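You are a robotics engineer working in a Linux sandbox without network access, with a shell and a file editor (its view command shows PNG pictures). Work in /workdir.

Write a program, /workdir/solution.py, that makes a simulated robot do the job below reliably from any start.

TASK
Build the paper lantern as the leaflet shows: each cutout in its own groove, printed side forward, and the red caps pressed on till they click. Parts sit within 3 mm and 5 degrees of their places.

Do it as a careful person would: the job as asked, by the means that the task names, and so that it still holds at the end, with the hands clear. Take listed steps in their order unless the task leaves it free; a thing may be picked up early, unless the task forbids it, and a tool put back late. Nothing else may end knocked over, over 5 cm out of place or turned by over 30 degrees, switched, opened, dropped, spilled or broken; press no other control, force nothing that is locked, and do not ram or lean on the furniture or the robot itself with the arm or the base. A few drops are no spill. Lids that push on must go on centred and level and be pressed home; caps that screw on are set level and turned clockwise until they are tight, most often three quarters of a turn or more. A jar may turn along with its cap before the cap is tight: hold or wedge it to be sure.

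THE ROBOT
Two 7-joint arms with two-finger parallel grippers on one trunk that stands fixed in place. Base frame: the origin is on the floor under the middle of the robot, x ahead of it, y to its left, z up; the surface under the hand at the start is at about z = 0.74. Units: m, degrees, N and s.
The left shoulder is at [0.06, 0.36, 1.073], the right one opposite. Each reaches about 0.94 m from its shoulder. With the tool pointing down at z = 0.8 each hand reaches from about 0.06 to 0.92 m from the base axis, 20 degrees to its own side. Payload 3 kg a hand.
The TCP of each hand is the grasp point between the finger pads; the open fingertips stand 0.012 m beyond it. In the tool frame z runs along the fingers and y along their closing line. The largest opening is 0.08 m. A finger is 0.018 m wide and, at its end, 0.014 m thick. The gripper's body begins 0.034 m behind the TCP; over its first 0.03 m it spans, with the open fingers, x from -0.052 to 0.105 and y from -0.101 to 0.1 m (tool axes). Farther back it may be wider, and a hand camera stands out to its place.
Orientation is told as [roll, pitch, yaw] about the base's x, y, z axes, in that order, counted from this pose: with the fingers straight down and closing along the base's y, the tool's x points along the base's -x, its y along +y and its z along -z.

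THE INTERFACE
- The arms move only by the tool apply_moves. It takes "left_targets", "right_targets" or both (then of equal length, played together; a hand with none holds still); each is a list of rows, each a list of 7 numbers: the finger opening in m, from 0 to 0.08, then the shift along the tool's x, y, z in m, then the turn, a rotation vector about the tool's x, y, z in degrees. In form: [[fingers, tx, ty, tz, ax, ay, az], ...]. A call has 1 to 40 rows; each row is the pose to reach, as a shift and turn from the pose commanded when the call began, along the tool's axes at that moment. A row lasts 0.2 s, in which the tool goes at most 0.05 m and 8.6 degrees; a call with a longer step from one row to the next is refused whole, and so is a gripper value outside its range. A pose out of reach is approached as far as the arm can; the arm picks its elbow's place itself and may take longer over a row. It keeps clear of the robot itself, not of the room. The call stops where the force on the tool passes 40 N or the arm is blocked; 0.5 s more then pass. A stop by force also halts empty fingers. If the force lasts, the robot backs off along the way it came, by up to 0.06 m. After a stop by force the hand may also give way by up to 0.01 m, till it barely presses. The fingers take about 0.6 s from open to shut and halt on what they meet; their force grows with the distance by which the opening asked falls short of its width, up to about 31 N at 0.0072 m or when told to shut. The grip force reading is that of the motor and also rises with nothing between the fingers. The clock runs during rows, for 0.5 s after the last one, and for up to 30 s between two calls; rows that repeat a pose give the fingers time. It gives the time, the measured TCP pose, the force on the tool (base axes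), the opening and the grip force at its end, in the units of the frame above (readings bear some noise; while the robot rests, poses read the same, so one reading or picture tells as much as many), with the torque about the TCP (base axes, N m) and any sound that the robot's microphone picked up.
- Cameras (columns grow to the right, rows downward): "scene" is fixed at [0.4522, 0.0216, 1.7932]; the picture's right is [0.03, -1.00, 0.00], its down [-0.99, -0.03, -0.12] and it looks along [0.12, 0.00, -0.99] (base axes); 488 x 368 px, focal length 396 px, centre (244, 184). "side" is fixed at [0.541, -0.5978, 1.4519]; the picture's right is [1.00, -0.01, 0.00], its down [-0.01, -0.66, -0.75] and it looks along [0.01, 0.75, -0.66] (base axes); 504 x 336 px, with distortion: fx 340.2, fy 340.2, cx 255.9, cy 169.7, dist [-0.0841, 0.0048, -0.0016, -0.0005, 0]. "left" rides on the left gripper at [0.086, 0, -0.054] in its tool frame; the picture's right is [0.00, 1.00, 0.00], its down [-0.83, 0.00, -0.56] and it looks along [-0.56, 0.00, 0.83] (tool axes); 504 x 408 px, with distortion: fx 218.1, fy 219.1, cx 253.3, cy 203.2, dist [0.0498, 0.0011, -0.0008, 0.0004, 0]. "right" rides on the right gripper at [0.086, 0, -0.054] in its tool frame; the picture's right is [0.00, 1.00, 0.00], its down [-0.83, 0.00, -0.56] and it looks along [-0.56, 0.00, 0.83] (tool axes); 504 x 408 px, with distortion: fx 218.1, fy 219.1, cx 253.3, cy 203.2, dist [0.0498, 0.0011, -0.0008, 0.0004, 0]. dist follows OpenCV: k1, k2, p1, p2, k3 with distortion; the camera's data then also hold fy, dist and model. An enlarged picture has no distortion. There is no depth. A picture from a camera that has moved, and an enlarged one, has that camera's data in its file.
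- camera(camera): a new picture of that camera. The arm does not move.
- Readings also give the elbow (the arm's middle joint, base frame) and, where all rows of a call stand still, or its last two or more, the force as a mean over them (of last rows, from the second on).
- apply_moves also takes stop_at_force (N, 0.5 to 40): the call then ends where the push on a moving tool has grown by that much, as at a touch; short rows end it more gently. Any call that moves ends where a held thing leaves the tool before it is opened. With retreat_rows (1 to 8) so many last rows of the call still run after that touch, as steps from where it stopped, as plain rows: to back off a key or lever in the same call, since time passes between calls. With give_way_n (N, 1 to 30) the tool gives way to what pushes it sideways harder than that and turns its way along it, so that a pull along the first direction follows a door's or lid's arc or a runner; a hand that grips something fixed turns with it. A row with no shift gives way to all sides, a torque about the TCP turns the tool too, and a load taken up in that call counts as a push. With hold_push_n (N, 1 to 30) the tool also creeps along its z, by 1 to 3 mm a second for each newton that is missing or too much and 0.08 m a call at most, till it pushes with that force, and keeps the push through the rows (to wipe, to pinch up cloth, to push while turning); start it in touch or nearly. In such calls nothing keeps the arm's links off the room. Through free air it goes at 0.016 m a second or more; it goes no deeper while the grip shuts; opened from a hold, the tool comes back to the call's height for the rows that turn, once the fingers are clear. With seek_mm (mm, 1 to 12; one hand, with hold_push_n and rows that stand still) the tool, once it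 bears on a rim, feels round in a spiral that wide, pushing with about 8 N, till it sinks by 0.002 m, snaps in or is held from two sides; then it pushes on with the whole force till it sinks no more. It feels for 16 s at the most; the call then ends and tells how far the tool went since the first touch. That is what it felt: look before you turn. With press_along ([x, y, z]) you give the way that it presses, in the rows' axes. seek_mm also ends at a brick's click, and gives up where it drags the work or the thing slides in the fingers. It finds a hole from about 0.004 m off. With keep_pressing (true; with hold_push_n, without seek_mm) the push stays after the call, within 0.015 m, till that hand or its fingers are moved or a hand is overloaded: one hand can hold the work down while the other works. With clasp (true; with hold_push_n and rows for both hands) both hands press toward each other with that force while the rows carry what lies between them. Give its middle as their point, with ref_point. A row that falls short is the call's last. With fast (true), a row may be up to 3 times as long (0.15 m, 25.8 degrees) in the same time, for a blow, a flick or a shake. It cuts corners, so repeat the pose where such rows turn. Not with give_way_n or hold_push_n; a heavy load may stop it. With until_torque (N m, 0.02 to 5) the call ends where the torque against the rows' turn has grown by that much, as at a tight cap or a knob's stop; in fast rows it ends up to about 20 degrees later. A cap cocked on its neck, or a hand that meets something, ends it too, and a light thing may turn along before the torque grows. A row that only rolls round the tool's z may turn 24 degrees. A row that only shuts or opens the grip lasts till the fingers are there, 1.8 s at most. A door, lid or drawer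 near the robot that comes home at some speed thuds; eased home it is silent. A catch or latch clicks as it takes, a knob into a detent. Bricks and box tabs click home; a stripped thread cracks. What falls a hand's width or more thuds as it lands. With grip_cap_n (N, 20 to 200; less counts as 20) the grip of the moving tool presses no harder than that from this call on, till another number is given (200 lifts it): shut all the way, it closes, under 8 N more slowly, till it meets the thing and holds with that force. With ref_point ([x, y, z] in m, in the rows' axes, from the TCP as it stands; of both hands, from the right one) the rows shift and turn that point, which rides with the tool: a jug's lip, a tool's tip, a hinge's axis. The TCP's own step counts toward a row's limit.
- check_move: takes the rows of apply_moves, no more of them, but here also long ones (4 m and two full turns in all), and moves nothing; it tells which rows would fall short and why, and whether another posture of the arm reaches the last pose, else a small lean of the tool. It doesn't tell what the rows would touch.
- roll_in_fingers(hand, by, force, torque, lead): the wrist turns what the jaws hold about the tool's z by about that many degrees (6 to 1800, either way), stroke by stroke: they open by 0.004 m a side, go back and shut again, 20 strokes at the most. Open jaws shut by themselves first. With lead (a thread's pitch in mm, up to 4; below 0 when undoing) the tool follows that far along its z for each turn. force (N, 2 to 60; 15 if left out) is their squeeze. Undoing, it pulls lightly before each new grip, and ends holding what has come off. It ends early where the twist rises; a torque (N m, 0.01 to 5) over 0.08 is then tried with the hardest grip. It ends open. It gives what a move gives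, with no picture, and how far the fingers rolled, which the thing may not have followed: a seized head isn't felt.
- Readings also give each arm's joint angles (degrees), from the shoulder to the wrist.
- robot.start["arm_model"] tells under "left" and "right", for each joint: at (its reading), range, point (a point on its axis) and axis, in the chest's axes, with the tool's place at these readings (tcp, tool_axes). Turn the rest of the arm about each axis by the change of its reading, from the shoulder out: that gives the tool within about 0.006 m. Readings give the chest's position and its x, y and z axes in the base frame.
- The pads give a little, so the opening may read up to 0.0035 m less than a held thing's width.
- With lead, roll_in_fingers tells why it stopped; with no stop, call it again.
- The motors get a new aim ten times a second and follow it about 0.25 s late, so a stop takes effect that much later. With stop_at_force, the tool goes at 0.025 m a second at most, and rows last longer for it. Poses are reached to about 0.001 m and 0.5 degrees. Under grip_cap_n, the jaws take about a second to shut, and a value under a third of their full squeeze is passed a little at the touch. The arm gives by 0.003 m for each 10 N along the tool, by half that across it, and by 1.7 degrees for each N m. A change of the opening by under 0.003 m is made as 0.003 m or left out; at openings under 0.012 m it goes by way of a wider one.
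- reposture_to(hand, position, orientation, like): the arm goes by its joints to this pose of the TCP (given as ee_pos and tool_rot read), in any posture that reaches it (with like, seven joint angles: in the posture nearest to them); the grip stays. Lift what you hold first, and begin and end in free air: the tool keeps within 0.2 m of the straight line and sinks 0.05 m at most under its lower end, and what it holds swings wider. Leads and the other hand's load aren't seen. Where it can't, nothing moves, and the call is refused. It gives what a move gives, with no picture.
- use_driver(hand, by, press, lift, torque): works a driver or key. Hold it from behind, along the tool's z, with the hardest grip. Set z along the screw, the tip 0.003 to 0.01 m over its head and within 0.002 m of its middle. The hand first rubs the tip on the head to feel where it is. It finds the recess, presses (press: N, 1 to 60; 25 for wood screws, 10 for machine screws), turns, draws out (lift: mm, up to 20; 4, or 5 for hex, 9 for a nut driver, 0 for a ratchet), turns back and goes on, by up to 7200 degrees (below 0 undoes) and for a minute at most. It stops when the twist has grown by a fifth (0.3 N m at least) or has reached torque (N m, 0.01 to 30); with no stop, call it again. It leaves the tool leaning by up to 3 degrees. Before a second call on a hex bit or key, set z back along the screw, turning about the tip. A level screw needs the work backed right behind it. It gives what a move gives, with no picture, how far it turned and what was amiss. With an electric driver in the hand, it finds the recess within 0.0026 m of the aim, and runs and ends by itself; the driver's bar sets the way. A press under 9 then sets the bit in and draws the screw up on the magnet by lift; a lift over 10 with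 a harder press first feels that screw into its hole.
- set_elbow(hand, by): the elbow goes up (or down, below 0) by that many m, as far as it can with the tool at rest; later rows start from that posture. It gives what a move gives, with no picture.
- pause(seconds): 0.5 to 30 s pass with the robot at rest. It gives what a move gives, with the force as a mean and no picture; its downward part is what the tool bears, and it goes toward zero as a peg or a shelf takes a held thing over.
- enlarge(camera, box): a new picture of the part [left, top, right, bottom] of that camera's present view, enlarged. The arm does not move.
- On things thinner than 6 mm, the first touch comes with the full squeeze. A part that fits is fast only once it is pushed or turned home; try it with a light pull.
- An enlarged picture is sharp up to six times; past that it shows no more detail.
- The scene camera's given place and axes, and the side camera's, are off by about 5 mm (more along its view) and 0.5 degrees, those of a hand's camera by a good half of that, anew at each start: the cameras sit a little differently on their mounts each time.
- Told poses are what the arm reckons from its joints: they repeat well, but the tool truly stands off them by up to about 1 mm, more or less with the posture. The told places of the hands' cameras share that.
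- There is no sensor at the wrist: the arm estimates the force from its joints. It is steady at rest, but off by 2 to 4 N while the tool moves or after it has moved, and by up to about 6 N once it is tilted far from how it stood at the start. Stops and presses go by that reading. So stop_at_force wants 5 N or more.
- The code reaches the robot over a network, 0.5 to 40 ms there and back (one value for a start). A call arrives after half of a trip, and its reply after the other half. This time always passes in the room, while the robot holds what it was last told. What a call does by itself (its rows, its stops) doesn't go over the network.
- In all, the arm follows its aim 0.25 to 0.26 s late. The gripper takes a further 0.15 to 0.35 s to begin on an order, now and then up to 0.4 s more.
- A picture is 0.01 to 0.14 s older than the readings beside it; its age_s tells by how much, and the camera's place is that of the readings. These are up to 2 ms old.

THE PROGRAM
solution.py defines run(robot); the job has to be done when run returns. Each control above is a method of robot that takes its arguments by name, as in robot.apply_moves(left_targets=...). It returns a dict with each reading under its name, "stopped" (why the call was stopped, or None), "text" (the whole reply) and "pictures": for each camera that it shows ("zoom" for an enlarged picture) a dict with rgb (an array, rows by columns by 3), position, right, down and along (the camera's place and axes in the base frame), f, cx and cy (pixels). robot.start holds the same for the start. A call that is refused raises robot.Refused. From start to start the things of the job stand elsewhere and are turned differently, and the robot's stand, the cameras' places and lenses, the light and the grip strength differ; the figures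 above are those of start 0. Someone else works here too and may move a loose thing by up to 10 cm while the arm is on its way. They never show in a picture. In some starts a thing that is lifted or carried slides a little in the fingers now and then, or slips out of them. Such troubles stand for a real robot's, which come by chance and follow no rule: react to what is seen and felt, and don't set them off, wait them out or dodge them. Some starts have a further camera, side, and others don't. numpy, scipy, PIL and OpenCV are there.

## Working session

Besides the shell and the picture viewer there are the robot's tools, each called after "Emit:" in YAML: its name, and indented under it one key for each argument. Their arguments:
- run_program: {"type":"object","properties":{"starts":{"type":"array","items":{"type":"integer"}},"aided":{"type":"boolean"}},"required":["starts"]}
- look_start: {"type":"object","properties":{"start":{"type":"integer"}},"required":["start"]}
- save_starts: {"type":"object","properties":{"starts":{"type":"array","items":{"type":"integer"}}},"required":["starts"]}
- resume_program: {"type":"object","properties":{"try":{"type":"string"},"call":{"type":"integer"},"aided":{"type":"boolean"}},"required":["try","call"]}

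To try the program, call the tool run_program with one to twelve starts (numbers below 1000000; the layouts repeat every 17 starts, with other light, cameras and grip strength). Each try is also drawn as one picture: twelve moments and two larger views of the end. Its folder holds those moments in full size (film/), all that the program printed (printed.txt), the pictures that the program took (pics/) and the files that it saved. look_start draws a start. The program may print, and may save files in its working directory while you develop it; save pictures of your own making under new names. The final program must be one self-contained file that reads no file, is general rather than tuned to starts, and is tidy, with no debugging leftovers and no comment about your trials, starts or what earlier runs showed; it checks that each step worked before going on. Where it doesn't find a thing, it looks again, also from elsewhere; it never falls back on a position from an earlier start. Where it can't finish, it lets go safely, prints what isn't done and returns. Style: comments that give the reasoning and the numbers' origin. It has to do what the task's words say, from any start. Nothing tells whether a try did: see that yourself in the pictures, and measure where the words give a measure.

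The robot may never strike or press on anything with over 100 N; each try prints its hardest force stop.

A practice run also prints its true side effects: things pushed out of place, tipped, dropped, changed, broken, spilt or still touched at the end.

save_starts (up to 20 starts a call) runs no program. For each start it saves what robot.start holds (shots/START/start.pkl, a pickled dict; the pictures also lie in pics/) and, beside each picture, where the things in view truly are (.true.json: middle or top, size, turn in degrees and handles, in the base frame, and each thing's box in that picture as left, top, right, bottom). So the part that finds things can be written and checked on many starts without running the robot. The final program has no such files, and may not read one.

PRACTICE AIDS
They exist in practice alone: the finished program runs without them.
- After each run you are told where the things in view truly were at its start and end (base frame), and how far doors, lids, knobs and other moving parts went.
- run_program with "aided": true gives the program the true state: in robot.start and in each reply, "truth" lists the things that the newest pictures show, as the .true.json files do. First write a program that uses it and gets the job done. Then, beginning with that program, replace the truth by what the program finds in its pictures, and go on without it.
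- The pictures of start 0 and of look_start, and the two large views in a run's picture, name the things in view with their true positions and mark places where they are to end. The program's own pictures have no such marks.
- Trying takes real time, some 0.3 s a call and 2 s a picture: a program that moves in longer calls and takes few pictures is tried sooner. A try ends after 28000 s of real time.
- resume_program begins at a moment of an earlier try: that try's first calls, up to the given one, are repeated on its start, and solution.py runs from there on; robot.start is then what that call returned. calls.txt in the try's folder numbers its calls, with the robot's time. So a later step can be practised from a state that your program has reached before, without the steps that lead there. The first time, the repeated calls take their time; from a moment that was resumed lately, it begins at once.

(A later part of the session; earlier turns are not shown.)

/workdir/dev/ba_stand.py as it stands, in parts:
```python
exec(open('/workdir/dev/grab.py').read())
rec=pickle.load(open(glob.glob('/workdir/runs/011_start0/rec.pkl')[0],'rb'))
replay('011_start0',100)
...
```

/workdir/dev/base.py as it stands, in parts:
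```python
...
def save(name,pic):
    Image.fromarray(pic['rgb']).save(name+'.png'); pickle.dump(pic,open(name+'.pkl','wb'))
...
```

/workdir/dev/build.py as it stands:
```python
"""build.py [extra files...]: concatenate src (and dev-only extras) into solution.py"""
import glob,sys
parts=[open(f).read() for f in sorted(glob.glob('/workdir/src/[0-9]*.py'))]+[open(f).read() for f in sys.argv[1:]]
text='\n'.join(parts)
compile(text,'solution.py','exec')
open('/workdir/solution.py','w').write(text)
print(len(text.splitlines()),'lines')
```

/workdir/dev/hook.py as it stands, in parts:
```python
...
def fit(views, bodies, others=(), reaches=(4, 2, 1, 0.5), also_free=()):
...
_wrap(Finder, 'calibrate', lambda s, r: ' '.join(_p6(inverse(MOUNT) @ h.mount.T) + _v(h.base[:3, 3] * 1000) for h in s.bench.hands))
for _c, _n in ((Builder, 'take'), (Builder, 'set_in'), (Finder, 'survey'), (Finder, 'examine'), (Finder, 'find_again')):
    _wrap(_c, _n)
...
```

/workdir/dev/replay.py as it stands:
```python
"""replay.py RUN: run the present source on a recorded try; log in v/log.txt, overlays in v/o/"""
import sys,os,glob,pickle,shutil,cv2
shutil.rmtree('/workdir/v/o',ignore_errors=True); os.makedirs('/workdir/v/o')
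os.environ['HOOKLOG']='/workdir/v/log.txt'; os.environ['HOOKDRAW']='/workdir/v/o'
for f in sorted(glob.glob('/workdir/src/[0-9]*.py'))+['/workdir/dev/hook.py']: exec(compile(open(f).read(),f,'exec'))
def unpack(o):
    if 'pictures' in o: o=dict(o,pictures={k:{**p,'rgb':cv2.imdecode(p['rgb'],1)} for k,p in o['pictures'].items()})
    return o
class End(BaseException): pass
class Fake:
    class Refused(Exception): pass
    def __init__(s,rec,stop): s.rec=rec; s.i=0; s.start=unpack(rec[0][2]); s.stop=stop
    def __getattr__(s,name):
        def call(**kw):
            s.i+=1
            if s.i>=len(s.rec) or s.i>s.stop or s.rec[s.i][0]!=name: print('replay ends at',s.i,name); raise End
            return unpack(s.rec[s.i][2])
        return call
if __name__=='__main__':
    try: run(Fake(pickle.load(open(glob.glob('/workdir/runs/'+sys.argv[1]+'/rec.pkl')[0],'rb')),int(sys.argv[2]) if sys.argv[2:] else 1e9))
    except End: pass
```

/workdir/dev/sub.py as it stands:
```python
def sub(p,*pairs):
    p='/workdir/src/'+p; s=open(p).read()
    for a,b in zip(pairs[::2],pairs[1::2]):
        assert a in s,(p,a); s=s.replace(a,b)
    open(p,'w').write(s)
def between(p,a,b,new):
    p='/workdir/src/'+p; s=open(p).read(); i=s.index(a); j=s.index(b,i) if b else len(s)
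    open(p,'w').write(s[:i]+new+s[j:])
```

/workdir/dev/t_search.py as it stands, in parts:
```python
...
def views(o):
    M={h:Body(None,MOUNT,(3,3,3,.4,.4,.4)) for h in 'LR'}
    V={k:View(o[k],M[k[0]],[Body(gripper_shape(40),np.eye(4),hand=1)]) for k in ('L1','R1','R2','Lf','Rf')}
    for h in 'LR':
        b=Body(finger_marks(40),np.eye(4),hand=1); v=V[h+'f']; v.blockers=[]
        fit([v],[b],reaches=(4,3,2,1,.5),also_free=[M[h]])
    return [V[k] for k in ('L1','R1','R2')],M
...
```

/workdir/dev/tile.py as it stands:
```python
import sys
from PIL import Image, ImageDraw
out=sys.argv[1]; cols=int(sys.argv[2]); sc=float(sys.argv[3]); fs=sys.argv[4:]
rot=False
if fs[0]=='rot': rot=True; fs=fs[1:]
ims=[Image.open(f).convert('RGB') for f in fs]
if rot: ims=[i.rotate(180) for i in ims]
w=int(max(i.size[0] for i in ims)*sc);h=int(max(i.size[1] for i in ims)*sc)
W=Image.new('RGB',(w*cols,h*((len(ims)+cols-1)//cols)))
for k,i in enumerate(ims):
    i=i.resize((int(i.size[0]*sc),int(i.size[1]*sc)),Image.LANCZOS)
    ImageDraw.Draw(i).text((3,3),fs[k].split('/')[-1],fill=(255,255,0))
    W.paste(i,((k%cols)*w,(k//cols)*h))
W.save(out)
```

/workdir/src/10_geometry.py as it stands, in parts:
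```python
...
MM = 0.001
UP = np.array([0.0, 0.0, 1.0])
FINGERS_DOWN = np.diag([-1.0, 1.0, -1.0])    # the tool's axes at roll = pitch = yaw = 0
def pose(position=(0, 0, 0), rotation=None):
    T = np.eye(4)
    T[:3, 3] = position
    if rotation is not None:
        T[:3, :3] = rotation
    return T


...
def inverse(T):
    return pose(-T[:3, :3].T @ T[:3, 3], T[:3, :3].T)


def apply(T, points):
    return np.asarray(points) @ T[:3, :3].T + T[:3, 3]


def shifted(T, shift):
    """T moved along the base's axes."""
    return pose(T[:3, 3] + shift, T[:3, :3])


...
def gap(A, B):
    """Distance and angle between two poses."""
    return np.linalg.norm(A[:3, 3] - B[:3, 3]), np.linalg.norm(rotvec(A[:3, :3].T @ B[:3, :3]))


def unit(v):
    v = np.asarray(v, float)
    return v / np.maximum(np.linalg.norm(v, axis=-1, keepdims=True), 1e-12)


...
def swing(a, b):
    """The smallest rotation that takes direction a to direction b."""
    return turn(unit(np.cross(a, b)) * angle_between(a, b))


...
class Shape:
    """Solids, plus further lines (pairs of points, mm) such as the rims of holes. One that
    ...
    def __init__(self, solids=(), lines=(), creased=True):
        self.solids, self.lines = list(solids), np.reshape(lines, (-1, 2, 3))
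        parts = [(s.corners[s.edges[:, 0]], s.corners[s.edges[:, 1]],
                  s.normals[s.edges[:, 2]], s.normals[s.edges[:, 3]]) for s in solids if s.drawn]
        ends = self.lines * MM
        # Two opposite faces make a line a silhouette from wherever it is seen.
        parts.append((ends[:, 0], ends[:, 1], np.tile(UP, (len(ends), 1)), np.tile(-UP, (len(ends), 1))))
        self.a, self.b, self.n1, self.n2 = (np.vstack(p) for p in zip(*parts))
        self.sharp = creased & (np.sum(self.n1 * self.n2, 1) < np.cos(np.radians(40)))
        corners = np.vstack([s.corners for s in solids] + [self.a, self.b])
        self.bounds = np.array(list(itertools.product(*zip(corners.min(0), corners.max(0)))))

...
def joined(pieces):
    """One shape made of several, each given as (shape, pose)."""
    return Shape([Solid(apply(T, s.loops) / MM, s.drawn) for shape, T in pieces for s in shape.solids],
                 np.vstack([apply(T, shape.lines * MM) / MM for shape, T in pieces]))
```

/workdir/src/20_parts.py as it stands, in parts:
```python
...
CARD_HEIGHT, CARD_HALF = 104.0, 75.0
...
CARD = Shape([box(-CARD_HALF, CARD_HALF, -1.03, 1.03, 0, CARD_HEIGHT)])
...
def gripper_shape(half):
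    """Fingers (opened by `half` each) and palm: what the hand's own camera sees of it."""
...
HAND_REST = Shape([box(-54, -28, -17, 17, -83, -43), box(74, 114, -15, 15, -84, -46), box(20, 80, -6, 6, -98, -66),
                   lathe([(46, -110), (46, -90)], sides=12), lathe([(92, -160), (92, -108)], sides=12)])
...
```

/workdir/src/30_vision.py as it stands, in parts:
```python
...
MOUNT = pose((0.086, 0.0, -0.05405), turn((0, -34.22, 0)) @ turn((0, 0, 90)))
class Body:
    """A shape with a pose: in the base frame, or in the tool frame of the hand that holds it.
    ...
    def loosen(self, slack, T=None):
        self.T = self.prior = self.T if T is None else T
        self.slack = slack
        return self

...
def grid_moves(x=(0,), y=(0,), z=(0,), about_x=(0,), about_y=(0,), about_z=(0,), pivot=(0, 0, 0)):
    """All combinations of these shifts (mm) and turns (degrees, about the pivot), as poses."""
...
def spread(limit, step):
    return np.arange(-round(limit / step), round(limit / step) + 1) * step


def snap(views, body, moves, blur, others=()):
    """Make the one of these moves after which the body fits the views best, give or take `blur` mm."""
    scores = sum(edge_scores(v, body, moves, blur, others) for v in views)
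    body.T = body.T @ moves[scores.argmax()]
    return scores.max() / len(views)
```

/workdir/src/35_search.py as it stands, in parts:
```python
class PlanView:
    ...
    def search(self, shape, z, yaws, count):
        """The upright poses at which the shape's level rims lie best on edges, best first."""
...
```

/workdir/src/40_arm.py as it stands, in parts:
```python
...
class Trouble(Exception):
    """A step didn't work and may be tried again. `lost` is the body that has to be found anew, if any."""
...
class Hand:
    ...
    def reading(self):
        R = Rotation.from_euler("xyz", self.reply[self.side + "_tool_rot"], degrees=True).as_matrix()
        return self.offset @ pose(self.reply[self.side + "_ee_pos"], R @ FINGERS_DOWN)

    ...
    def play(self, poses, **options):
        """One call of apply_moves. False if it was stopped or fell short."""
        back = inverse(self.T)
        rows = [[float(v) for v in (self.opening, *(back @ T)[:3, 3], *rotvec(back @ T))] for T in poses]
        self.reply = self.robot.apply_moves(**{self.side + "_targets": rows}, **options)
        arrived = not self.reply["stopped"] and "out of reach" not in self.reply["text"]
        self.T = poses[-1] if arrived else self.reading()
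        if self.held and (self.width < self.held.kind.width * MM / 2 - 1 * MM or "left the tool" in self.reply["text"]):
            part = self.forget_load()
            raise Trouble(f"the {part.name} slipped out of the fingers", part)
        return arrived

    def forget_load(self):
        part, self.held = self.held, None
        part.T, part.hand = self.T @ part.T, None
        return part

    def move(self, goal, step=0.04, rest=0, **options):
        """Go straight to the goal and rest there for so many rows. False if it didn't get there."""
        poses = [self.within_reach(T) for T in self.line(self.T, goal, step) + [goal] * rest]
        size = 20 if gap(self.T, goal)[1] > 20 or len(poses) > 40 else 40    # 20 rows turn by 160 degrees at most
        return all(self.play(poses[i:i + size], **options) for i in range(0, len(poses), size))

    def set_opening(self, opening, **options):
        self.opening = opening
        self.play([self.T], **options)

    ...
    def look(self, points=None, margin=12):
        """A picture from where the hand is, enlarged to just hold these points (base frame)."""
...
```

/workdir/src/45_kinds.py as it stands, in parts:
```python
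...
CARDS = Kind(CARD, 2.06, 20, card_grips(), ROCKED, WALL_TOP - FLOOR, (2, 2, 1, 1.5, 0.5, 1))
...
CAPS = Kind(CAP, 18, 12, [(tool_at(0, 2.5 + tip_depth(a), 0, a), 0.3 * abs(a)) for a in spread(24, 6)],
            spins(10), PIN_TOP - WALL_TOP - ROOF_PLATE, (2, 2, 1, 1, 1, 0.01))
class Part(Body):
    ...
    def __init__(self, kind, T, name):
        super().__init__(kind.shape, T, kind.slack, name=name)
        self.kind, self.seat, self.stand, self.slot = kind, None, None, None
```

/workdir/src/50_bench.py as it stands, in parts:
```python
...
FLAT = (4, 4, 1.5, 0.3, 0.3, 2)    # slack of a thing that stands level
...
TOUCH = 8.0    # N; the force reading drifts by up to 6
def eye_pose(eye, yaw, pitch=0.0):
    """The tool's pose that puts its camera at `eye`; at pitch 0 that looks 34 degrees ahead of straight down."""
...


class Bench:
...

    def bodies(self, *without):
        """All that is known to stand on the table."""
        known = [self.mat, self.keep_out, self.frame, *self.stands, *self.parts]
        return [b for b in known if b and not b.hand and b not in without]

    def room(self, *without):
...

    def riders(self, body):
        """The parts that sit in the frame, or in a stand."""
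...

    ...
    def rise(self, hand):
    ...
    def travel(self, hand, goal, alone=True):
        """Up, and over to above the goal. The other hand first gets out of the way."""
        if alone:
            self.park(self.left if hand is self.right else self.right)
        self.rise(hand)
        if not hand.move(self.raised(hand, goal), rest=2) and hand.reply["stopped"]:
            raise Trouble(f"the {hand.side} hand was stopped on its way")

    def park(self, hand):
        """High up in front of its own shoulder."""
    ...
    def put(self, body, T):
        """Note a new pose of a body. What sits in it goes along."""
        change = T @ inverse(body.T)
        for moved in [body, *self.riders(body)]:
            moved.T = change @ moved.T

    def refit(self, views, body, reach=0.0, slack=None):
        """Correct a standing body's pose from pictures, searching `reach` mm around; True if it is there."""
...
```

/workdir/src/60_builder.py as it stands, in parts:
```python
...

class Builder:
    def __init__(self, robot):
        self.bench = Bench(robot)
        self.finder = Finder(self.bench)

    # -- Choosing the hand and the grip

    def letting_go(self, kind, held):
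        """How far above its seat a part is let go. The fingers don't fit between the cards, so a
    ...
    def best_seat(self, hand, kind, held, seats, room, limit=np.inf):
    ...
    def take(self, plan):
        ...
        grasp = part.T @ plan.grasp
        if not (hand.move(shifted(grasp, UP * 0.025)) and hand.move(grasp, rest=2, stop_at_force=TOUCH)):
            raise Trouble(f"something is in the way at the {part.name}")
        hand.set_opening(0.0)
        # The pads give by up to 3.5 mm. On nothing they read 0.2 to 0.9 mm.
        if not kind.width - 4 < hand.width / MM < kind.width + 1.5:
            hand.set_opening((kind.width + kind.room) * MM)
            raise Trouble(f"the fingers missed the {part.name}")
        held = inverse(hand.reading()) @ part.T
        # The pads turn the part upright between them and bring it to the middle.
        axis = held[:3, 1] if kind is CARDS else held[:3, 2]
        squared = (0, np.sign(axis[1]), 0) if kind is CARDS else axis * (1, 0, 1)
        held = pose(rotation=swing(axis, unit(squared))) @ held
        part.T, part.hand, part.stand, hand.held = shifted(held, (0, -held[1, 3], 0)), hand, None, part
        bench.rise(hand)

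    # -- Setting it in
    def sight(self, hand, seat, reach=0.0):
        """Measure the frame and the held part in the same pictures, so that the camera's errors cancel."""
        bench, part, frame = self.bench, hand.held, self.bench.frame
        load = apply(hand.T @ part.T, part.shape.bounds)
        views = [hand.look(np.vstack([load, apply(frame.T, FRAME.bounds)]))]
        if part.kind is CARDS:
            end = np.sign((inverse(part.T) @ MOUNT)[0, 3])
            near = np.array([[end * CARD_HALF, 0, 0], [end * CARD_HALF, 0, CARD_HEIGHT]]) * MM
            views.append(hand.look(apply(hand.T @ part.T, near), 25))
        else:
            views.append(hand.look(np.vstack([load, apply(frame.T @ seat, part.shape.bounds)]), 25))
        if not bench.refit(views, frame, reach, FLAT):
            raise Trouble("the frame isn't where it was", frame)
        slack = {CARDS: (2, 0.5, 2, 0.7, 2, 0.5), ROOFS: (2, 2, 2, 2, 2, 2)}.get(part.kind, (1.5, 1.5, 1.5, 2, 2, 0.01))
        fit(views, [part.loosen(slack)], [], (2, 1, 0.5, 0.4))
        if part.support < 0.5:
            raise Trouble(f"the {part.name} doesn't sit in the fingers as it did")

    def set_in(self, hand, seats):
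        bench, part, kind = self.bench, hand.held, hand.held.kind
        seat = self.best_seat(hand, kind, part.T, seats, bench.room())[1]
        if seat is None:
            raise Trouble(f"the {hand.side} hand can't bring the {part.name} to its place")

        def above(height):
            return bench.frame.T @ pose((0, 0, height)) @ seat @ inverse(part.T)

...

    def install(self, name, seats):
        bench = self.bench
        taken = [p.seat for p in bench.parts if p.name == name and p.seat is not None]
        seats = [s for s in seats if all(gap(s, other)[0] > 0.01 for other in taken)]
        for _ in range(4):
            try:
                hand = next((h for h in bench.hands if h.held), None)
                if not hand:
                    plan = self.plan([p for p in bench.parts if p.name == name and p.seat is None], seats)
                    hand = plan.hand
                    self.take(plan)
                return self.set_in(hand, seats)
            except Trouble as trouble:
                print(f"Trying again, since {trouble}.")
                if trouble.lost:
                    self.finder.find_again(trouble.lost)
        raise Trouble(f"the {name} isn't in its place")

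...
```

```bash
cd /workdir; awk '$1>78' runs/013_start0/log.txt | cut -c1-190 | head -22; echo; grep -n "TROUBLE\|heard" runs/013_start1/log.txt | cut -c1-200; awk '$1>138 && $1<165' runs/013_start1/log.txt | cut -c1-190
```

```text
 79 136.3   fit [77, 79] tealight 1.00/205 moved [0.1 -0.2 0.1][-0.1 -0.2 0.0] at [601.2 -160.4 748.2] 0.0 tilt 0.3
 80 137.2     apply l 1 [50.9 0.6 -0.1 14.4]  -> [600.2 -160.0 794.3] F [0.6 0.4 -0.2] w 51.3 g 0 
 81 139.1     apply l 3 [50.9 0.1 -0.0 25.0] {'stop_at_force': 8.0} -> [600.4 -160.1 769.7] F [0.8 1.8 2.1] w 51.3 g 0 
 82 140.2     apply l 1 [0.0 0.0 0.0 0.0]  -> [600.4 -160.1 769.7] F [1.0 1.8 2.1] w 35.4 g 32 
 83 142.3     apply l 7 [0.0 -0.8 0.1 -164.5]  -> [599.6 -159.6 933.7] F [2.0 0.9 0.4] w 35.4 g 31 
 83 142.3 set_in left 
 84 145.1     apply l 11 [0.0 73.4 329.1 -0.3]  -> [701.8 162.0 933.9] F [0.9 0.4 0.0] w 34.8 g 31 
 86 145.1   fit [85, 86] frame 0.95/1084 moved [0.7 -0.4 -0.8][-0.1 -0.3 -0.1] at [613.9 119.8 747.1] -90.0 tilt 0.1
 86 145.1   fit [85, 86] tealight 0.39/103 moved [-1.2 0.6 0.1][1.0 2.5 -0.0] at [1.5 -0.1 21.1] 149.8 tilt 3.0
 86 145.1 TROUBLE the tealight doesn't sit in the fingers as it did
 86 145.1 set_in left 
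 87 146.6     apply l 3 [0.0 -0.5 -0.3 0.6]  -> [701.7 161.6 934.0] F [1.8 0.7 -1.3] w 34.8 g 31 
 89 146.6   fit [88, 89] frame 0.96/1094 moved [-0.2 0.3 -0.1][0.0 0.0 0.0] at [614.2 119.9 747.1] -90.0 tilt 0.1
 89 146.6   fit [88, 89] tealight 0.47/101 moved [-0.6 0.4 0.4][1.7 1.9 0.0] at [2.2 -0.1 20.7] 149.8 tilt 5.5
 89 146.6 TROUBLE the tealight doesn't sit in the fingers as it did
 89 146.6 set_in left 
 90 151.5     apply l 20 [0.0 0.6 0.1 0.8]  -> [701.2 161.5 931.8] F [1.5 1.5 1.4] w 34.8 g 31 
 91 152.8     apply l 4 [0.0 -0.0 0.0 0.1]  -> [700.9 162.0 932.5] F [1.7 2.4 -0.8] w 34.8 g 31 
 93 152.8   fit [92, 93] frame 0.97/814 moved [0.5 0.0 0.7][0.0 -0.2 0.0] at [614.2 119.9 747.7] -90.0 tilt 0.2
 93 152.8   fit [92, 93] tealight 0.36/103 moved [0.9 -0.5 -1.3][-0.7 -2.9 -0.0] at [1.3 -0.1 22.2] 149.9 tilt 2.8
 93 152.8 TROUBLE the tealight doesn't sit in the fingers as it did
 93 152.8 set_in left 

151:114 187.0 TROUBLE the diffuser caught 90 mm short of its seat
235:186 266.4 TROUBLE the mountain caught 40 mm short of its seat
256:205 279.2 TROUBLE the mountain caught 74 mm short of its seat
264:212 284.0 TROUBLE the frame isn't where it was
139 212.0     apply l 4 [22.1 0.4 -0.5 50.3] {'stop_at_force': 8.0} -> [732.4 254.1 895.4] F [-1.7 1.9 0.8] w 22.1 g 0 
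140 212.0   fit [138, 140] star 0.86/231 moved [0.0 0.0 -0.5][-0.1 0.1 0.1] at [730.9 240.2 753.7] -90.1 tilt 1.9
141 212.9     apply l 1 [22.1 0.0 0.6 15.3]  -> [732.5 254.0 880.2] F [-1.8 1.1 0.5] w 22.1 g 0 
142 214.8     apply l 3 [22.1 0.0 0.3 25.0] {'stop_at_force': 8.0} -> [733.0 254.4 855.4] F [-1.5 0.7 0.7] w 22.1 g 0 
143 216.0     apply l 1 [0.0 0.0 0.0 0.0]  -> [732.9 254.4 855.3] F [-1.8 0.7 0.6] w 1.3 g 41 
144 217.9     apply l 7 [0.0 -0.1 -2.0 -158.8]  -> [732.9 254.5 1013.7] F [-0.4 1.0 0.2] w 1.3 g 41 
144 217.9 set_in left 
145 220.9     apply l 12 [0.0 -237.8 -151.0 2.4]  -> [582.5 16.4 1014.7] F [-0.8 1.2 -0.6] w 1.3 g 40 
147 220.9   fit [146, 147] frame 0.93/891 moved [0.2 -0.1 -0.5][0.1 -0.0 -0.0] at [586.5 -15.6 747.0] -17.1 tilt 0.0
147 220.9   fit [146, 147] star 1.00/143 moved [0.3 0.0 -0.3][0.0 -0.0 -0.0] at [-15.0 0.0 101.6] -180.0 tilt 0.2
148 223.9     apply l 4 [0.0 2.0 0.2 41.4] {'stop_at_force': 8.0} -> [581.0 16.8 973.0] F [-0.6 0.9 0.7] w 1.3 g 41 
150 223.9   fit [149, 150] frame 0.91/842 moved [0.1 0.2 0.4][-0.0 -0.0 -0.0] at [586.6 -15.4 747.4] -17.1 tilt 0.0
150 223.9   fit [149, 150] star 0.99/142 moved [0.0 0.0 -0.3][-0.0 0.0 0.0] at [-15.0 0.0 101.8] 180.0 tilt 0.3
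151 225.4     apply l 3 [0.0 -0.1 0.2 -1.1] {'stop_at_force': 8.0} -> [581.8 17.4 974.5] F [-1.5 0.7 0.3] w 1.3 g 41 
153 225.4   fit [152, 153] frame 0.93/849 moved [-0.1 -0.1 0.1][0.0 0.0 0.0] at [586.5 -15.5 747.5] -17.1 tilt 0.1
153 225.4   fit [152, 153] star 0.99/142 moved [-0.1 0.1 -0.0][0.0 0.0 0.0] at [-15.0 0.1 101.9] 180.0 tilt 0.3
154 226.7     apply l 2 [0.0 0.6 -0.5 0.3]  -> [580.8 16.7 974.3] F [-1.7 0.8 -0.4] w 1.3 g 41 
155 231.3     apply l 20 [0.0 0.5 0.1 95.1] {'stop_at_force': 8.0} -> [580.7 17.4 879.2] F [-1.0 0.4 2.1] w 1.3 g 41 
156 232.4     apply l 1 [14.0 0.0 0.0 0.0]  -> [580.8 17.4 879.2] F [-0.9 0.4 2.1] w 14.3 g 0 
157 233.7     apply l 4 [14.0 -0.2 0.0 -40.0]  -> [580.8 17.4 918.5] F [-1.2 0.6 -1.1] w 14.3 g 0 
158 233.7   fit [158] frame 0.93/503 moved [-0.1 -0.2 0.1][-0.0 0.0 -0.0] at [586.3 -15.7 747.6] -17.1 tilt 0.0
158 233.7   fit [158] star 0.99/69 moved [0.3 -0.0 0.2][0.0 0.0 0.0] at [596.0 13.2 761.8] -17.1 tilt 0.1
158 233.7 plan mountain right cost 2.6 grasp [15.0 -0.0 101.0] lean 0 seat [0.0 15.0 14.0] 0 cpu 0.1
158 233.7 take 
159 234.8     apply l 1 [14.0 -0.1 0.0 -5.4]  -> [580.8 17.3 924.2] F [-1.6 0.2 -1.2] w 14.3 g 0 
160 238.4     apply l 15 [14.0 345.5 283.6 -182.1]  -> [332.1 388.5 1105.5] F [-1.3 0.4 -1.1] w 14.3 g 0 
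161 241.7     apply r 14 [22.1 -360.0 175.1 158.4]  -> [689.4 -215.3 942.5] F [-1.3 -2.7 -0.2] w 22.1 g 0 
162 241.7   fit [162] stand 0.93/158 moved [0.0 0.1 -0.6][-0.1 0.0 0.0] at [729.9 -200.0 747.7] -90.1 tilt 0.1
162 241.7   fit [162] mountain 0.95/116 moved [-0.1 0.5 -0.6][0.1 -0.0 -0.2] at [690.3 -199.8 753.3] -90.3 tilt 0.3
163 244.8     apply r 4 [22.1 -0.7 -0.6 48.1] {'stop_at_force': 8.0} -> [689.3 -214.8 894.7] F [1.0 -1.8 -0.1] w 22.1 g 0 
164 244.8   fit [162, 164] mountain 0.93/278 moved [0.9 0.3 1.0][0.3 0.1 -0.2] at [690.2 -199.8 754.8] -90.2 tilt 0.2
```

```bash
cd /workdir; awk '$1>163 && $1<214' runs/013_start1/log.txt | cut -c1-190; python dev/replay.py 013_start0 87 >/dev/null; cp v/o/086.jpg v/a.jpg;  python dev/replay.py 013_start1 214 > /dev/null; ls v/o | tail -22 | tr '\n' ' '
```

```text
164 244.8   fit [162, 164] mountain 0.93/278 moved [0.9 0.3 1.0][0.3 0.1 -0.2] at [690.2 -199.8 754.8] -90.2 tilt 0.2
165 245.6     apply r 1 [22.1 0.2 -0.3 14.0]  -> [690.1 -214.3 881.5] F [0.6 -1.6 0.0] w 22.1 g 0 
166 247.6     apply r 3 [22.1 -0.0 0.1 25.0] {'stop_at_force': 8.0} -> [690.3 -214.4 855.7] F [0.5 -2.4 1.2] w 22.1 g 0 
167 248.9     apply r 1 [0.0 0.0 0.0 0.0]  -> [690.1 -214.4 855.6] F [0.0 -2.4 1.1] w 1.3 g 41 
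168 250.8     apply r 7 [0.0 0.0 -0.4 -157.1]  -> [689.4 -214.8 1012.8] F [0.7 -2.0 -2.3] w 1.3 g 41 
168 250.8 set_in right 
169 253.8     apply r 12 [0.0 -208.8 86.2 -0.2]  -> [602.7 -5.9 1012.5] F [0.3 -2.1 -1.1] w 1.3 g 41 
171 253.8   fit [170, 171] frame 0.92/808 moved [0.4 0.0 -0.5][-0.1 -0.1 0.1] at [586.2 -15.6 747.1] -17.0 tilt 0.1
171 253.8   fit [170, 171] mountain 0.96/208 moved [-0.2 -0.1 1.8][0.1 0.5 0.1] at [-14.5 0.1 99.1] -0.1 tilt 0.4
172 256.8     apply r 4 [0.0 0.4 -0.7 41.7] {'stop_at_force': 8.0} -> [603.5 -5.5 970.5] F [-0.1 -1.7 0.4] w 1.3 g 41 
174 256.8   fit [173, 174] frame 0.93/716 moved [-0.2 0.2 -0.1][-0.0 0.1 -0.0] at [586.1 -15.4 747.0] -17.0 tilt 0.1
174 256.8   fit [173, 174] mountain 0.90/208 moved [0.3 -0.1 2.4][0.1 0.4 -0.0] at [-14.2 0.1 96.7] -0.1 tilt 0.8
175 258.3     apply r 3 [0.0 -1.1 -0.6 1.7] {'stop_at_force': 8.0} -> [602.1 -4.7 968.8] F [1.2 -1.6 -0.4] w 1.3 g 41 
177 258.3   fit [176, 177] frame 0.93/717 moved [0.0 0.2 0.1][0.0 0.0 0.0] at [586.0 -15.6 747.1] -17.0 tilt 0.1
177 258.3   fit [176, 177] mountain 0.96/202 moved [0.4 0.1 3.5][0.2 0.5 -0.0] at [-13.7 0.0 93.3] -0.0 tilt 1.3
178 259.9     apply r 3 [0.0 -0.9 -0.4 3.4] {'stop_at_force': 8.0} -> [601.7 -3.4 965.6] F [1.5 -2.2 0.0] w 1.3 g 40 
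180 259.9   fit [179, 180] frame 0.94/716 moved [-0.1 -0.1 -0.2][-0.0 -0.0 0.0] at [586.1 -15.2 746.9] -17.0 tilt 0.1
180 259.9   fit [179, 180] mountain 0.96/199 moved [0.4 -0.0 3.1][0.0 0.4 -0.0] at [-13.3 0.1 90.1] 0.0 tilt 1.8
181 261.4     apply r 3 [0.0 -1.3 0.5 3.3] {'stop_at_force': 8.0} -> [600.8 -3.8 962.5] F [0.8 -2.2 0.2] w 1.3 g 41 
183 261.4   fit [182, 183] frame 0.94/699 moved [-0.0 0.2 0.1][-0.0 0.0 -0.0] at [586.0 -15.5 747.0] -17.0 tilt 0.1
183 261.4   fit [182, 183] mountain 0.94/196 moved [0.2 -0.0 2.6][0.1 0.4 -0.0] at [-13.0 0.1 87.6] 0.0 tilt 2.2
184 262.7     apply r 2 [0.0 -1.5 -0.4 2.7]  -> [599.6 -3.7 959.4] F [3.1 -1.8 0.5] w 1.3 g 41 
185 265.4     apply r 17 [0.0 -3.0 -0.5 81.0] {'stop_at_force': 8.0} -> [600.8 -4.9 918.2] F [4.1 -2.1 -3.7] w 1.3 g 41 stopped in row 11 (right hand): touch
186 266.4     apply r 2 [0.0 -0.2 -1.0 -41.6]  -> [597.4 -1.5 960.9] F [0.9 -2.1 -1.3] w 1.3 g 40 
186 266.4 TROUBLE the mountain caught 40 mm short of its seat
186 266.4 set_in right 
187 267.3     apply r 2 [0.0 1.6 0.3 -40.1]  -> [597.9 -1.4 1001.5] F [-0.6 -1.3 -1.9] w 1.3 g 42 
188 268.4     apply r 3 [0.0 0.0 0.0 -0.0]  -> [598.0 -1.7 1001.3] F [-0.6 -1.2 -1.9] w 1.3 g 40 
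190 268.4   fit [189, 190] frame 0.91/767 moved [0.1 0.2 -0.1][0.0 -0.1 -0.2] at [586.7 -15.5 746.9] -16.8 tilt 0.2
190 268.4   fit [189, 190] mountain 0.95/204 moved [2.4 0.2 1.3][0.2 -1.2 -0.0] at [-10.5 -0.1 86.4] 0.1 tilt 1.1
191 271.5     apply r 4 [0.0 0.0 0.3 43.1] {'stop_at_force': 8.0} -> [598.8 -2.3 958.5] F [-1.0 -1.9 0.4] w 1.3 g 41 
193 271.5   fit [192, 193] frame 0.93/679 moved [-0.2 -0.1 0.3][0.0 0.0 -0.0] at [586.6 -15.1 747.2] -16.8 tilt 0.1
193 271.5   fit [192, 193] mountain 0.94/202 moved [1.8 -0.1 0.3][-0.1 -0.6 -0.1] at [-8.7 -0.0 86.1] 0.1 tilt 0.5
194 273.0     apply r 3 [0.0 -0.3 0.3 0.5] {'stop_at_force': 8.0} -> [599.8 -3.0 958.4] F [3.2 -2.3 -0.7] w 1.3 g 41 
196 273.0   fit [195, 196] frame 0.93/707 moved [0.2 -0.1 0.1][-0.0 0.0 0.0] at [586.7 -15.2 747.3] -16.8 tilt 0.1
196 273.0   fit [195, 196] mountain 0.89/201 moved [0.1 -0.1 0.4][0.1 0.0 0.2] at [-8.6 0.1 85.7] -0.0 tilt 0.6
197 274.5     apply r 3 [0.0 -1.5 -0.2 0.3] {'stop_at_force': 8.0} -> [599.3 -2.3 958.6] F [4.8 -2.7 0.0] w 1.3 g 40 
199 274.5   fit [198, 199] frame 0.94/714 moved [0.1 -0.0 0.5][0.1 0.1 -0.0] at [586.8 -15.3 747.8] -16.8 tilt 0.1
199 274.5   fit [198, 199] mountain 0.95/198 moved [0.1 -0.1 0.8][-0.1 0.1 -0.1] at [-8.5 0.1 84.9] 0.1 tilt 0.6
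200 276.0     apply r 3 [0.0 -0.8 0.3 0.9] {'stop_at_force': 8.0} -> [599.0 -2.8 958.1] F [5.2 -2.3 1.0] w 1.3 g 41 
202 276.0   fit [201, 202] frame 0.93/686 moved [-0.1 0.4 0.7][0.1 0.1 -0.0] at [587.3 -15.1 748.6] -16.8 tilt 0.0
202 276.0   fit [201, 202] mountain 0.90/202 moved [0.0 0.2 -0.5][0.1 -0.1 -0.1] at [-8.4 -0.1 85.4] 0.1 tilt 0.6
203 277.3     apply r 2 [0.0 0.1 -0.1 -2.2]  -> [597.8 -2.5 959.2] F [4.3 -2.0 -1.9] w 1.3 g 41 
204 278.5     apply r 16 [0.0 -0.5 -0.2 79.9] {'stop_at_force': 8.0} -> [598.3 -2.3 953.4] F [3.9 -2.2 -1.7] w 1.3 g 41 stopped in row 3 (right hand): touch
205 279.2     apply r 1 [0.0 0.9 0.2 -6.9]  -> [597.4 -2.3 960.9] F [0.3 -2.2 -3.0] w 1.3 g 41 
205 279.2 TROUBLE the mountain caught 74 mm short of its seat
205 279.2 set_in right 
206 280.2     apply r 2 [0.0 0.2 0.4 -37.0]  -> [598.2 -2.6 996.8] F [0.6 -2.6 -1.6] w 1.3 g 41 
207 281.4     apply r 3 [0.0 0.0 0.0 -0.6]  -> [598.0 -2.6 998.5] F [1.1 -2.8 -1.7] w 1.3 g 41 
209 281.4   fit [208, 209] frame 0.74/783 moved [0.6 -0.0 3.3][-0.2 -0.2 -0.2] at [589.7 -15.8 751.9] -17.0 tilt 0.4
209 281.4   fit [208, 209] mountain 0.95/204 moved [0.5 0.0 0.2][0.2 -0.5 0.3] at [-8.0 -0.1 85.2] -0.1 tilt 0.7
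210 284.0     apply r 3 [0.0 3.0 -1.9 32.1] {'stop_at_force': 8.0} -> [601.0 -2.4 965.6] F [0.3 -1.2 0.4] w 1.3 g 41 
212 284.0   fit [211, 212] frame 0.35/681 moved [0.1 -0.9 1.5][-0.6 0.1 -0.2] at [588.8 -17.5 753.3] -17.3 tilt 1.2
212 284.0 TROUBLE the frame isn't where it was
212 284.0 find_again frame
213 285.2     apply r 2 [0.0 -0.0 0.4 -31.8]  -> [601.5 -2.4 996.9] F [1.8 -1.5 -2.3] w 1.3 g 41 
173.jpg 174.jpg 176.jpg 177.jpg 179.jpg 180.jpg 182.jpg 183.jpg 189.jpg 190.jpg 192.jpg 193.jpg 195.jpg 196.jpg 198.jpg 199.jpg 201.jpg 202.jpg 208.jpg 209.jpg 211.jpg 212.jpg 
```

```bash
cd /workdir; python dev/tile.py v/t.png 3 0.55 v/a.jpg v/o/170.jpg v/o/171.jpg v/o/182.jpg v/o/183.jpg v/o/211.jpg
```

```text
(no output)
```

View /workdir/v/t.png

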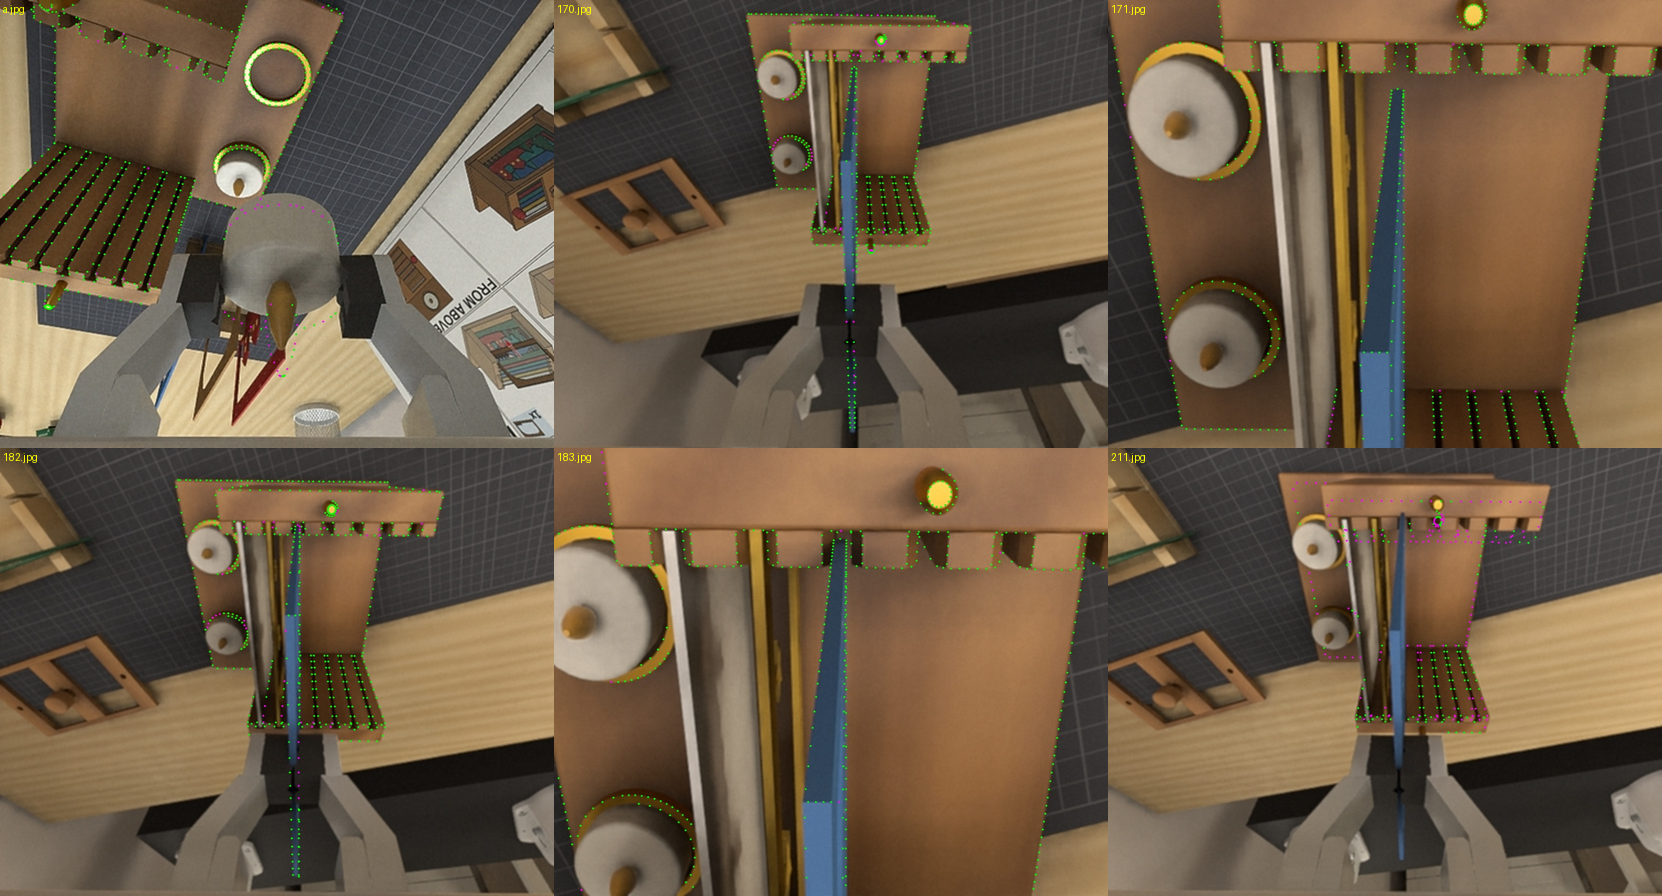

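```bash
cd /workdir; awk '$1>103 && $1<116' runs/013_start1/log.txt | cut -c1-190; cat > /tmp/e.py <<'E'
exec(open('/workdir/dev/sub.py').read())
sub('10_geometry.py','''        self.solids, self.lines = list(solids), np.reshape(lines, (-1, 2, 3))''','''        self.solids, self.lines, self.creased = list(solids), np.reshape(lines, (-1, 2, 3)), creased''',
'''                 np.vstack([apply(T, shape.lines * MM) / MM for shape, T in pieces]))''','''                 np.vstack([apply(T, shape.lines * MM) / MM for shape, T in pieces]), pieces[0][0].creased)''')
sub('50_bench.py','''        change = T @ inverse(body.T)
        for moved in [body, *self.riders(body)]:
            moved.T = change @ moved.T
''','''        for part in self.riders(body):
            part.T = T @ inverse(body.T) @ part.T
        body.T = T
''')
sub('60_builder.py','''        held = inverse(hand.reading()) @ part.T
        # The pads turn the part upright between them and bring it to the middle.
        axis = held[:3, 1] if kind is CARDS else held[:3, 2]
        squared = (0, np.sign(axis[1]), 0) if kind is CARDS else axis * (1, 0, 1)
        held = pose(rotation=swing(axis, unit(squared))) @ held
        part.T, part.hand, part.stand, hand.held = shifted(held, (0, -held[1, 3], 0)), hand, None, part
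        bench.rise(hand)
''','''        part.loosen(kind.slack, between_pads(kind, inverse(hand.reading()) @ part.T))
        part.hand, part.stand, hand.held = hand, None, part
        bench.rise(hand)

    # -- Watching the part in the fingers. It can only slide between the pads: along x, along z and about y

    def measure_load(self, hand, view):
        """Check the held part against its pose at the grasp (`prior`), and search for it if it has slid."""
        part = hand.held
        view.blockers.remove(part)
        # The depth of a small thing shows poorly in one picture, so the grasp's pose counts for much.
        twin = Body(joined([(part.shape, part.prior)]), np.eye(4), (0.7, 0.4, 0.4, 0.5, 1, 0.5), hand, part.name)
        fit([view], [twin], reaches=(1.2, 0.8, 0.4))
        if twin.support < 0.8:
            for reach, step, blur in ((12, 1.5, 0.9), (1.5, 0.5, 0.3)):
                moves = grid_moves(spread(reach / 2, step), z=spread(reach, step), about_y=spread(2 * reach, 2 * step))
                snap([view], twin, moves, blur)
            fit([view], [twin.loosen((2, 0.4, 2, 0.5, 4, 0.5))], reaches=(1.5, 1, 0.6, 0.4))
            if twin.support < 0.6:
                raise Trouble(f"the {part.name} can't be made out in the fingers")
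            part.loosen(part.slack, twin.T @ part.prior)
        else:
            part.T = twin.T @ part.prior

    def card_in_place(self, hand, view):
        """The hand's camera sees its card edge-on: all that tells is where the near end's two corners are."""
        card = hand.held
        view.blockers.remove(card)
        x = np.sign((inverse(card.T) @ MOUNT)[0, 3]) * CARD_HALF
        lines = [((x, y - 0.2, z), (x, y + 0.2, z)) for y in (-0.4, 0, 0.4) for z in (0, CARD_HEIGHT)]
        corners = Body(Shape(lines=lines), card.prior, (0.6, 0.01, 0.6, 0.01, 0.2, 0.01), hand, "corners")
        fit([view], [corners], reaches=(1.1, 0.6))
        card.T = corners.T
        return corners.support > 0.8

    def show_card(self, hand):
        """Hold the card before the other hand's camera, which sees its face and so how it has slid."""
        bench, card = self.bench, hand.held
        other = bench.other(hand)
        bench.travel(hand, pose((0.42, 0.06 * hand.sign, 1.08), FINGERS_DOWN))
        bench.travel(other, eye_pose(np.array([0.42, 0.30 * other.sign, 1.17]), -90 * other.sign, -20), alone=False)
        twin = Body(joined([(CARD, card.T)]), hand.reading(), name=card.name)
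        view = other.look(apply(twin.T, twin.shape.bounds), margin=25)
        holder = [Body(gripper_shape(1), twin.T), Body(HAND_REST, twin.T)]
        for reach, step, blur in ((16, 2, 1.5), (2, 0.5, 0.5)):
            snap([view], twin, grid_moves(spread(reach / 2, step), z=spread(reach, step),
                                          about_y=spread(1.25 * reach, step)), blur, holder)
        fit([view], [twin.loosen((3, 0.7, 3, 0.2, 2, 0.2))], holder, (2, 1, 0.6))
        if twin.support < 0.6:
            raise Trouble(f"the {card.name} can't be made out in the fingers")
        card.loosen(card.slack, between_pads(CARDS, inverse(hand.reading()) @ twin.T @ card.T))
''','''class Builder:''','''def between_pads(kind, held):
    """The pads turn a part square to them and bring it to the middle."""
    axis = held[:3, 1] if kind is CARDS else held[:3, 2]
    squared = (0, np.sign(axis[1]), 0) if kind is CARDS else axis * (1, 0, 1)
    held = pose(rotation=swing(axis, unit(squared))) @ held
    return shifted(held, (0, -held[1, 3], 0))


class Builder:''')
between('60_builder.py','''        slack = {CARDS: (2, 0.5''','''    def set_in''','''        if part.kind is not CARDS:
            self.measure_load(hand, views[-1])
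        elif not self.card_in_place(hand, views[-1]) and not part.shown:
            part.shown = True
            self.show_card(hand)
            raise Trouble(f"the {part.name} had slid in the fingers")

''')
sub('45_kinds.py',"kind, None, None, None","kind, None, None, None\n        self.shown = False")
sub('50_bench.py',"self.park(self.left if hand is self.right else self.right)","self.park(self.other(hand))",'''    def bodies(self''','''    def other(self, hand):
        return self.left if hand is self.right else self.right

    def bodies(self''')
E
python /tmp/e.py; python dev/replay.py 013_start0 87; tail -20 v/log.txt | grep fit | cut -c1-150;  python dev/replay.py 011_start0; grep "corners" v/log.txt | cut -c1-150;  python dev/replay.py 013_start1; grep "corners" v/log.txt | cut -c1-150
```

```text
104 175.9     apply l 1 [0.0 0.0 0.0 0.0]  -> [811.6 253.7 855.0] F [-2.1 2.2 0.4] w 1.3 g 41 
105 177.9     apply l 7 [0.0 0.1 0.3 -158.1]  -> [811.7 253.5 1012.9] F [-1.0 0.4 -1.1] w 1.3 g 41 
105 177.9 set_in left 
106 180.8     apply l 12 [0.0 -222.8 -225.1 -0.7]  -> [587.1 30.4 1013.0] F [-1.8 0.6 0.6] w 1.3 g 41 
108 180.8   fit [107, 108] frame 0.94/879 moved [-0.6 0.1 -0.2][0.2 0.2 -0.3] at [586.5 -15.2 747.2] -17.1 tilt 0.1
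108 180.8   fit [107, 108] diffuser 0.98/141 moved [0.8 -0.0 -0.6][0.0 -0.4 0.0] at [-14.0 0.0 101.7] -0.0 tilt 0.3
109 183.8     apply l 3 [0.0 0.6 0.3 39.1] {'stop_at_force': 8.0} -> [586.4 31.0 974.2] F [-2.2 -0.2 0.2] w 1.3 g 41 
111 183.8   fit [110, 111] frame 0.92/817 moved [-0.3 -0.2 -0.0][0.0 -0.0 -0.0] at [586.8 -15.0 747.2] -17.1 tilt 0.1
111 183.8   fit [110, 111] diffuser 0.98/139 moved [-0.3 -0.0 0.1][-0.0 0.1 0.0] at [-14.3 0.0 101.6] -0.0 tilt 0.2
112 185.1     apply l 2 [0.0 0.0 -0.2 0.3]  -> [586.3 31.0 974.1] F [-2.3 -0.5 -0.7] w 1.3 g 41 
113 186.3     apply l 19 [0.0 0.3 -0.0 94.9] {'stop_at_force': 8.0} -> [586.7 30.8 968.7] F [-1.0 0.3 -1.1] w 1.3 g 41 stopped in row 3 (left hand): touch
114 187.0     apply l 1 [0.0 0.4 -0.0 -5.2]  -> [586.0 31.2 974.0] F [-0.4 0.7 -1.9] w 1.3 g 41 
114 187.0 TROUBLE the diffuser caught 90 mm short of its seat
114 187.0 set_in left 
115 188.0     apply l 2 [0.0 -0.2 0.1 -39.7]  -> [586.1 30.7 1013.4] F [-2.3 1.0 -1.4] w 1.3 g 41 
replay ends at 88 enlarge
replay ends at 68 apply_moves
replay ends at 110 apply_moves
108 180.8   fit [108] corners 0.50/6 moved [0.1 0.0 -0.1][-0.0 0.0 -0.0] at [-14.7 -0.0 101.2] 0.0 tilt 0.0
```

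```bash
cd /workdir; python - <<'E'
from PIL import Image
im=Image.open('v/o/108.jpg'); print(im.size); im.crop((300,50,750,760)).save('v/t.png')
E
```

```text
(1008, 816)
```

View /workdir/v/t.png

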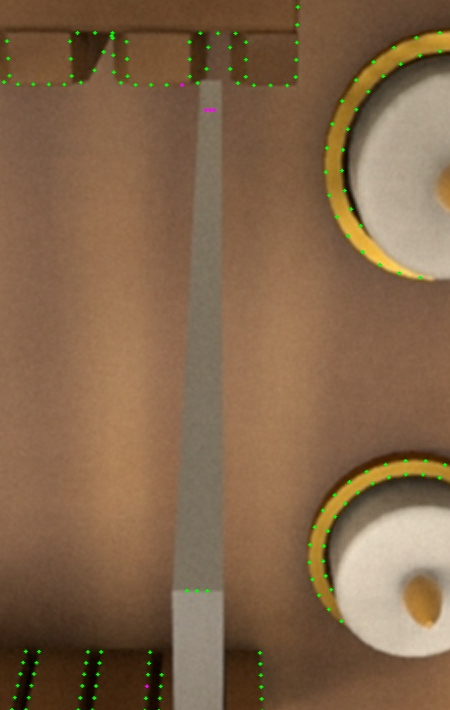

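```bash
cd /workdir; cat > /tmp/e.py <<'E'
exec(open('/workdir/dev/sub.py').read())
sub('60_builder.py',"reaches=(1.1, 0.6))","reaches=(1.5, 0.8))")
between('60_builder.py','''        if part.kind is not CARDS:
            self.measure_load''','''    def install''','''        if part.kind is not CARDS:
            self.measure_load(hand, views[-1])
        elif not self.card_in_place(hand, views[-1]) and not part.shown:
            before = part.prior
            self.show_card(hand)
            # If it hasn't slid, its corners just don't show against what lies behind them.
            distance, angle = gap(before, part.prior)
            part.shown = distance < 2 * MM and angle < 0.7
            return False
        return True

    def aim(self, hand, seats):
        """Bring the held part to 6 mm over the place where it enters the frame, and say which seat that is."""
        bench, part = self.bench, hand.held
        seat, far = None, True
        for _ in range(10):
            if far:
                seat = self.best_seat(hand, part.kind, part.T, seats, bench.room())[1]
                if seat is None:
                    raise Trouble(f"the {hand.side} hand can't bring the {part.name} to its place")
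                bench.travel(hand, self.above(part, seat, part.kind.entry + 6))
            elif not hand.move(self.above(part, seat, part.kind.entry + 6), rest=2, stop_at_force=TOUCH):
                raise Trouble(f"something is in the way above the {part.name}'s place")
            far = not self.sight(hand, seat, 6 * far)
            distance, angle = gap(hand.T @ part.T, self.above(part, seat, part.kind.entry + 6) @ part.T)
            if not far and distance < 1.2 * MM and angle < 2:
                return seat
        raise Trouble(f"the {part.name} can't be lined up")

    def above(self, part, seat, height, x=0.0, y=0.0):
        """The tool's pose that holds the part so many mm over its seat, and aside in the frame's axes."""
        return self.bench.frame.T @ pose(np.array([x, y, height]) * MM) @ seat @ inverse(part.T)

    def set_in(self, hand, seats):
        bench, part, kind = self.bench, hand.held, hand.held.kind
        seat = self.aim(hand, seats)
        end = self.letting_go(kind, part.T) / MM
        # A card has 0.9 mm to spare at each end, about what the arm may miss by. If it catches, try beside it.
        for x, y in [(0, 0)] + ([(d, 0) for d in (0.9, -0.9, 1.8, -1.8)] if kind is CARDS else
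                                [(1.2, 0), (-1.2, 0), (0, 1.2), (0, -1.2)]):
            hand.move(self.above(part, seat, kind.entry + 5, x, y), rest=1)
            force = 25 if kind is CAPS else TOUCH
            hand.move(self.above(part, seat, end - 3 * (kind is not CARDS), x, y), step=0.005, stop_at_force=force)
            short = (inverse(bench.frame.T @ seat) @ hand.reading() @ part.T)[2, 3] / MM - end
            if short < 2.5 or kind is CAPS:
                break
            hand.move(self.above(part, seat, kind.entry + 5, x, y), step=0.01)
        else:
            raise Trouble(f"the {part.name} caught {short:.0f} mm short of its seat")
        if kind is CAPS:
            hand.move(hand.T, rest=8, hold_push_n=25)
        hand.forget_load()
        hand.set_opening(max(kind.width + 9, 14) * MM)
        part.seat, part.T = seat, bench.frame.T @ seat
        hand.move(shifted(hand.T, UP * 0.04), rest=2)
        view = hand.look(apply(part.T, part.shape.bounds), 25)
        bench.refit([view], bench.frame, 0, FLAT)
        bench.refit([view], part, 0, kind.slack)

''')
sub('60_builder.py',"part.hand, part.stand, hand.held = hand, None, part","part.hand, part.stand, part.shown, hand.held = hand, None, False, part")
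E
python /tmp/e.py; sed -i "s/(Builder, 'set_in'),/(Builder, 'set_in'), (Builder, 'show_card'),/" dev/hook.py; python dev/build.py dev/hook.py; cat > dev/sumry.py <<'E'
"""sumry.py RUNPREFIX: events of each try"""
import sys,glob,re
for d in sorted(glob.glob('/workdir/runs/'+sys.argv[1]+'*')):
    print('==',d.split('/')[-1])
    for l in open(d+'/log.txt'):
        l=l.rstrip()
        m=re.search(r' (\d\.\d\d)/(\d+) ',l)
        if 'TROUBLE' in l or 'show_card' in l or 'end cpu' in l or 'Error' in l: print(l[:150])
        elif 'heard' in l or 'out of reach' in l: print(l[:10],l[l.index('->'):][:170])
        elif m and float(m[1])<.8 and 'card 0' not in l and float(l.split()[1])>100: print(l[:150])
E
```

```text
1562 lines
```

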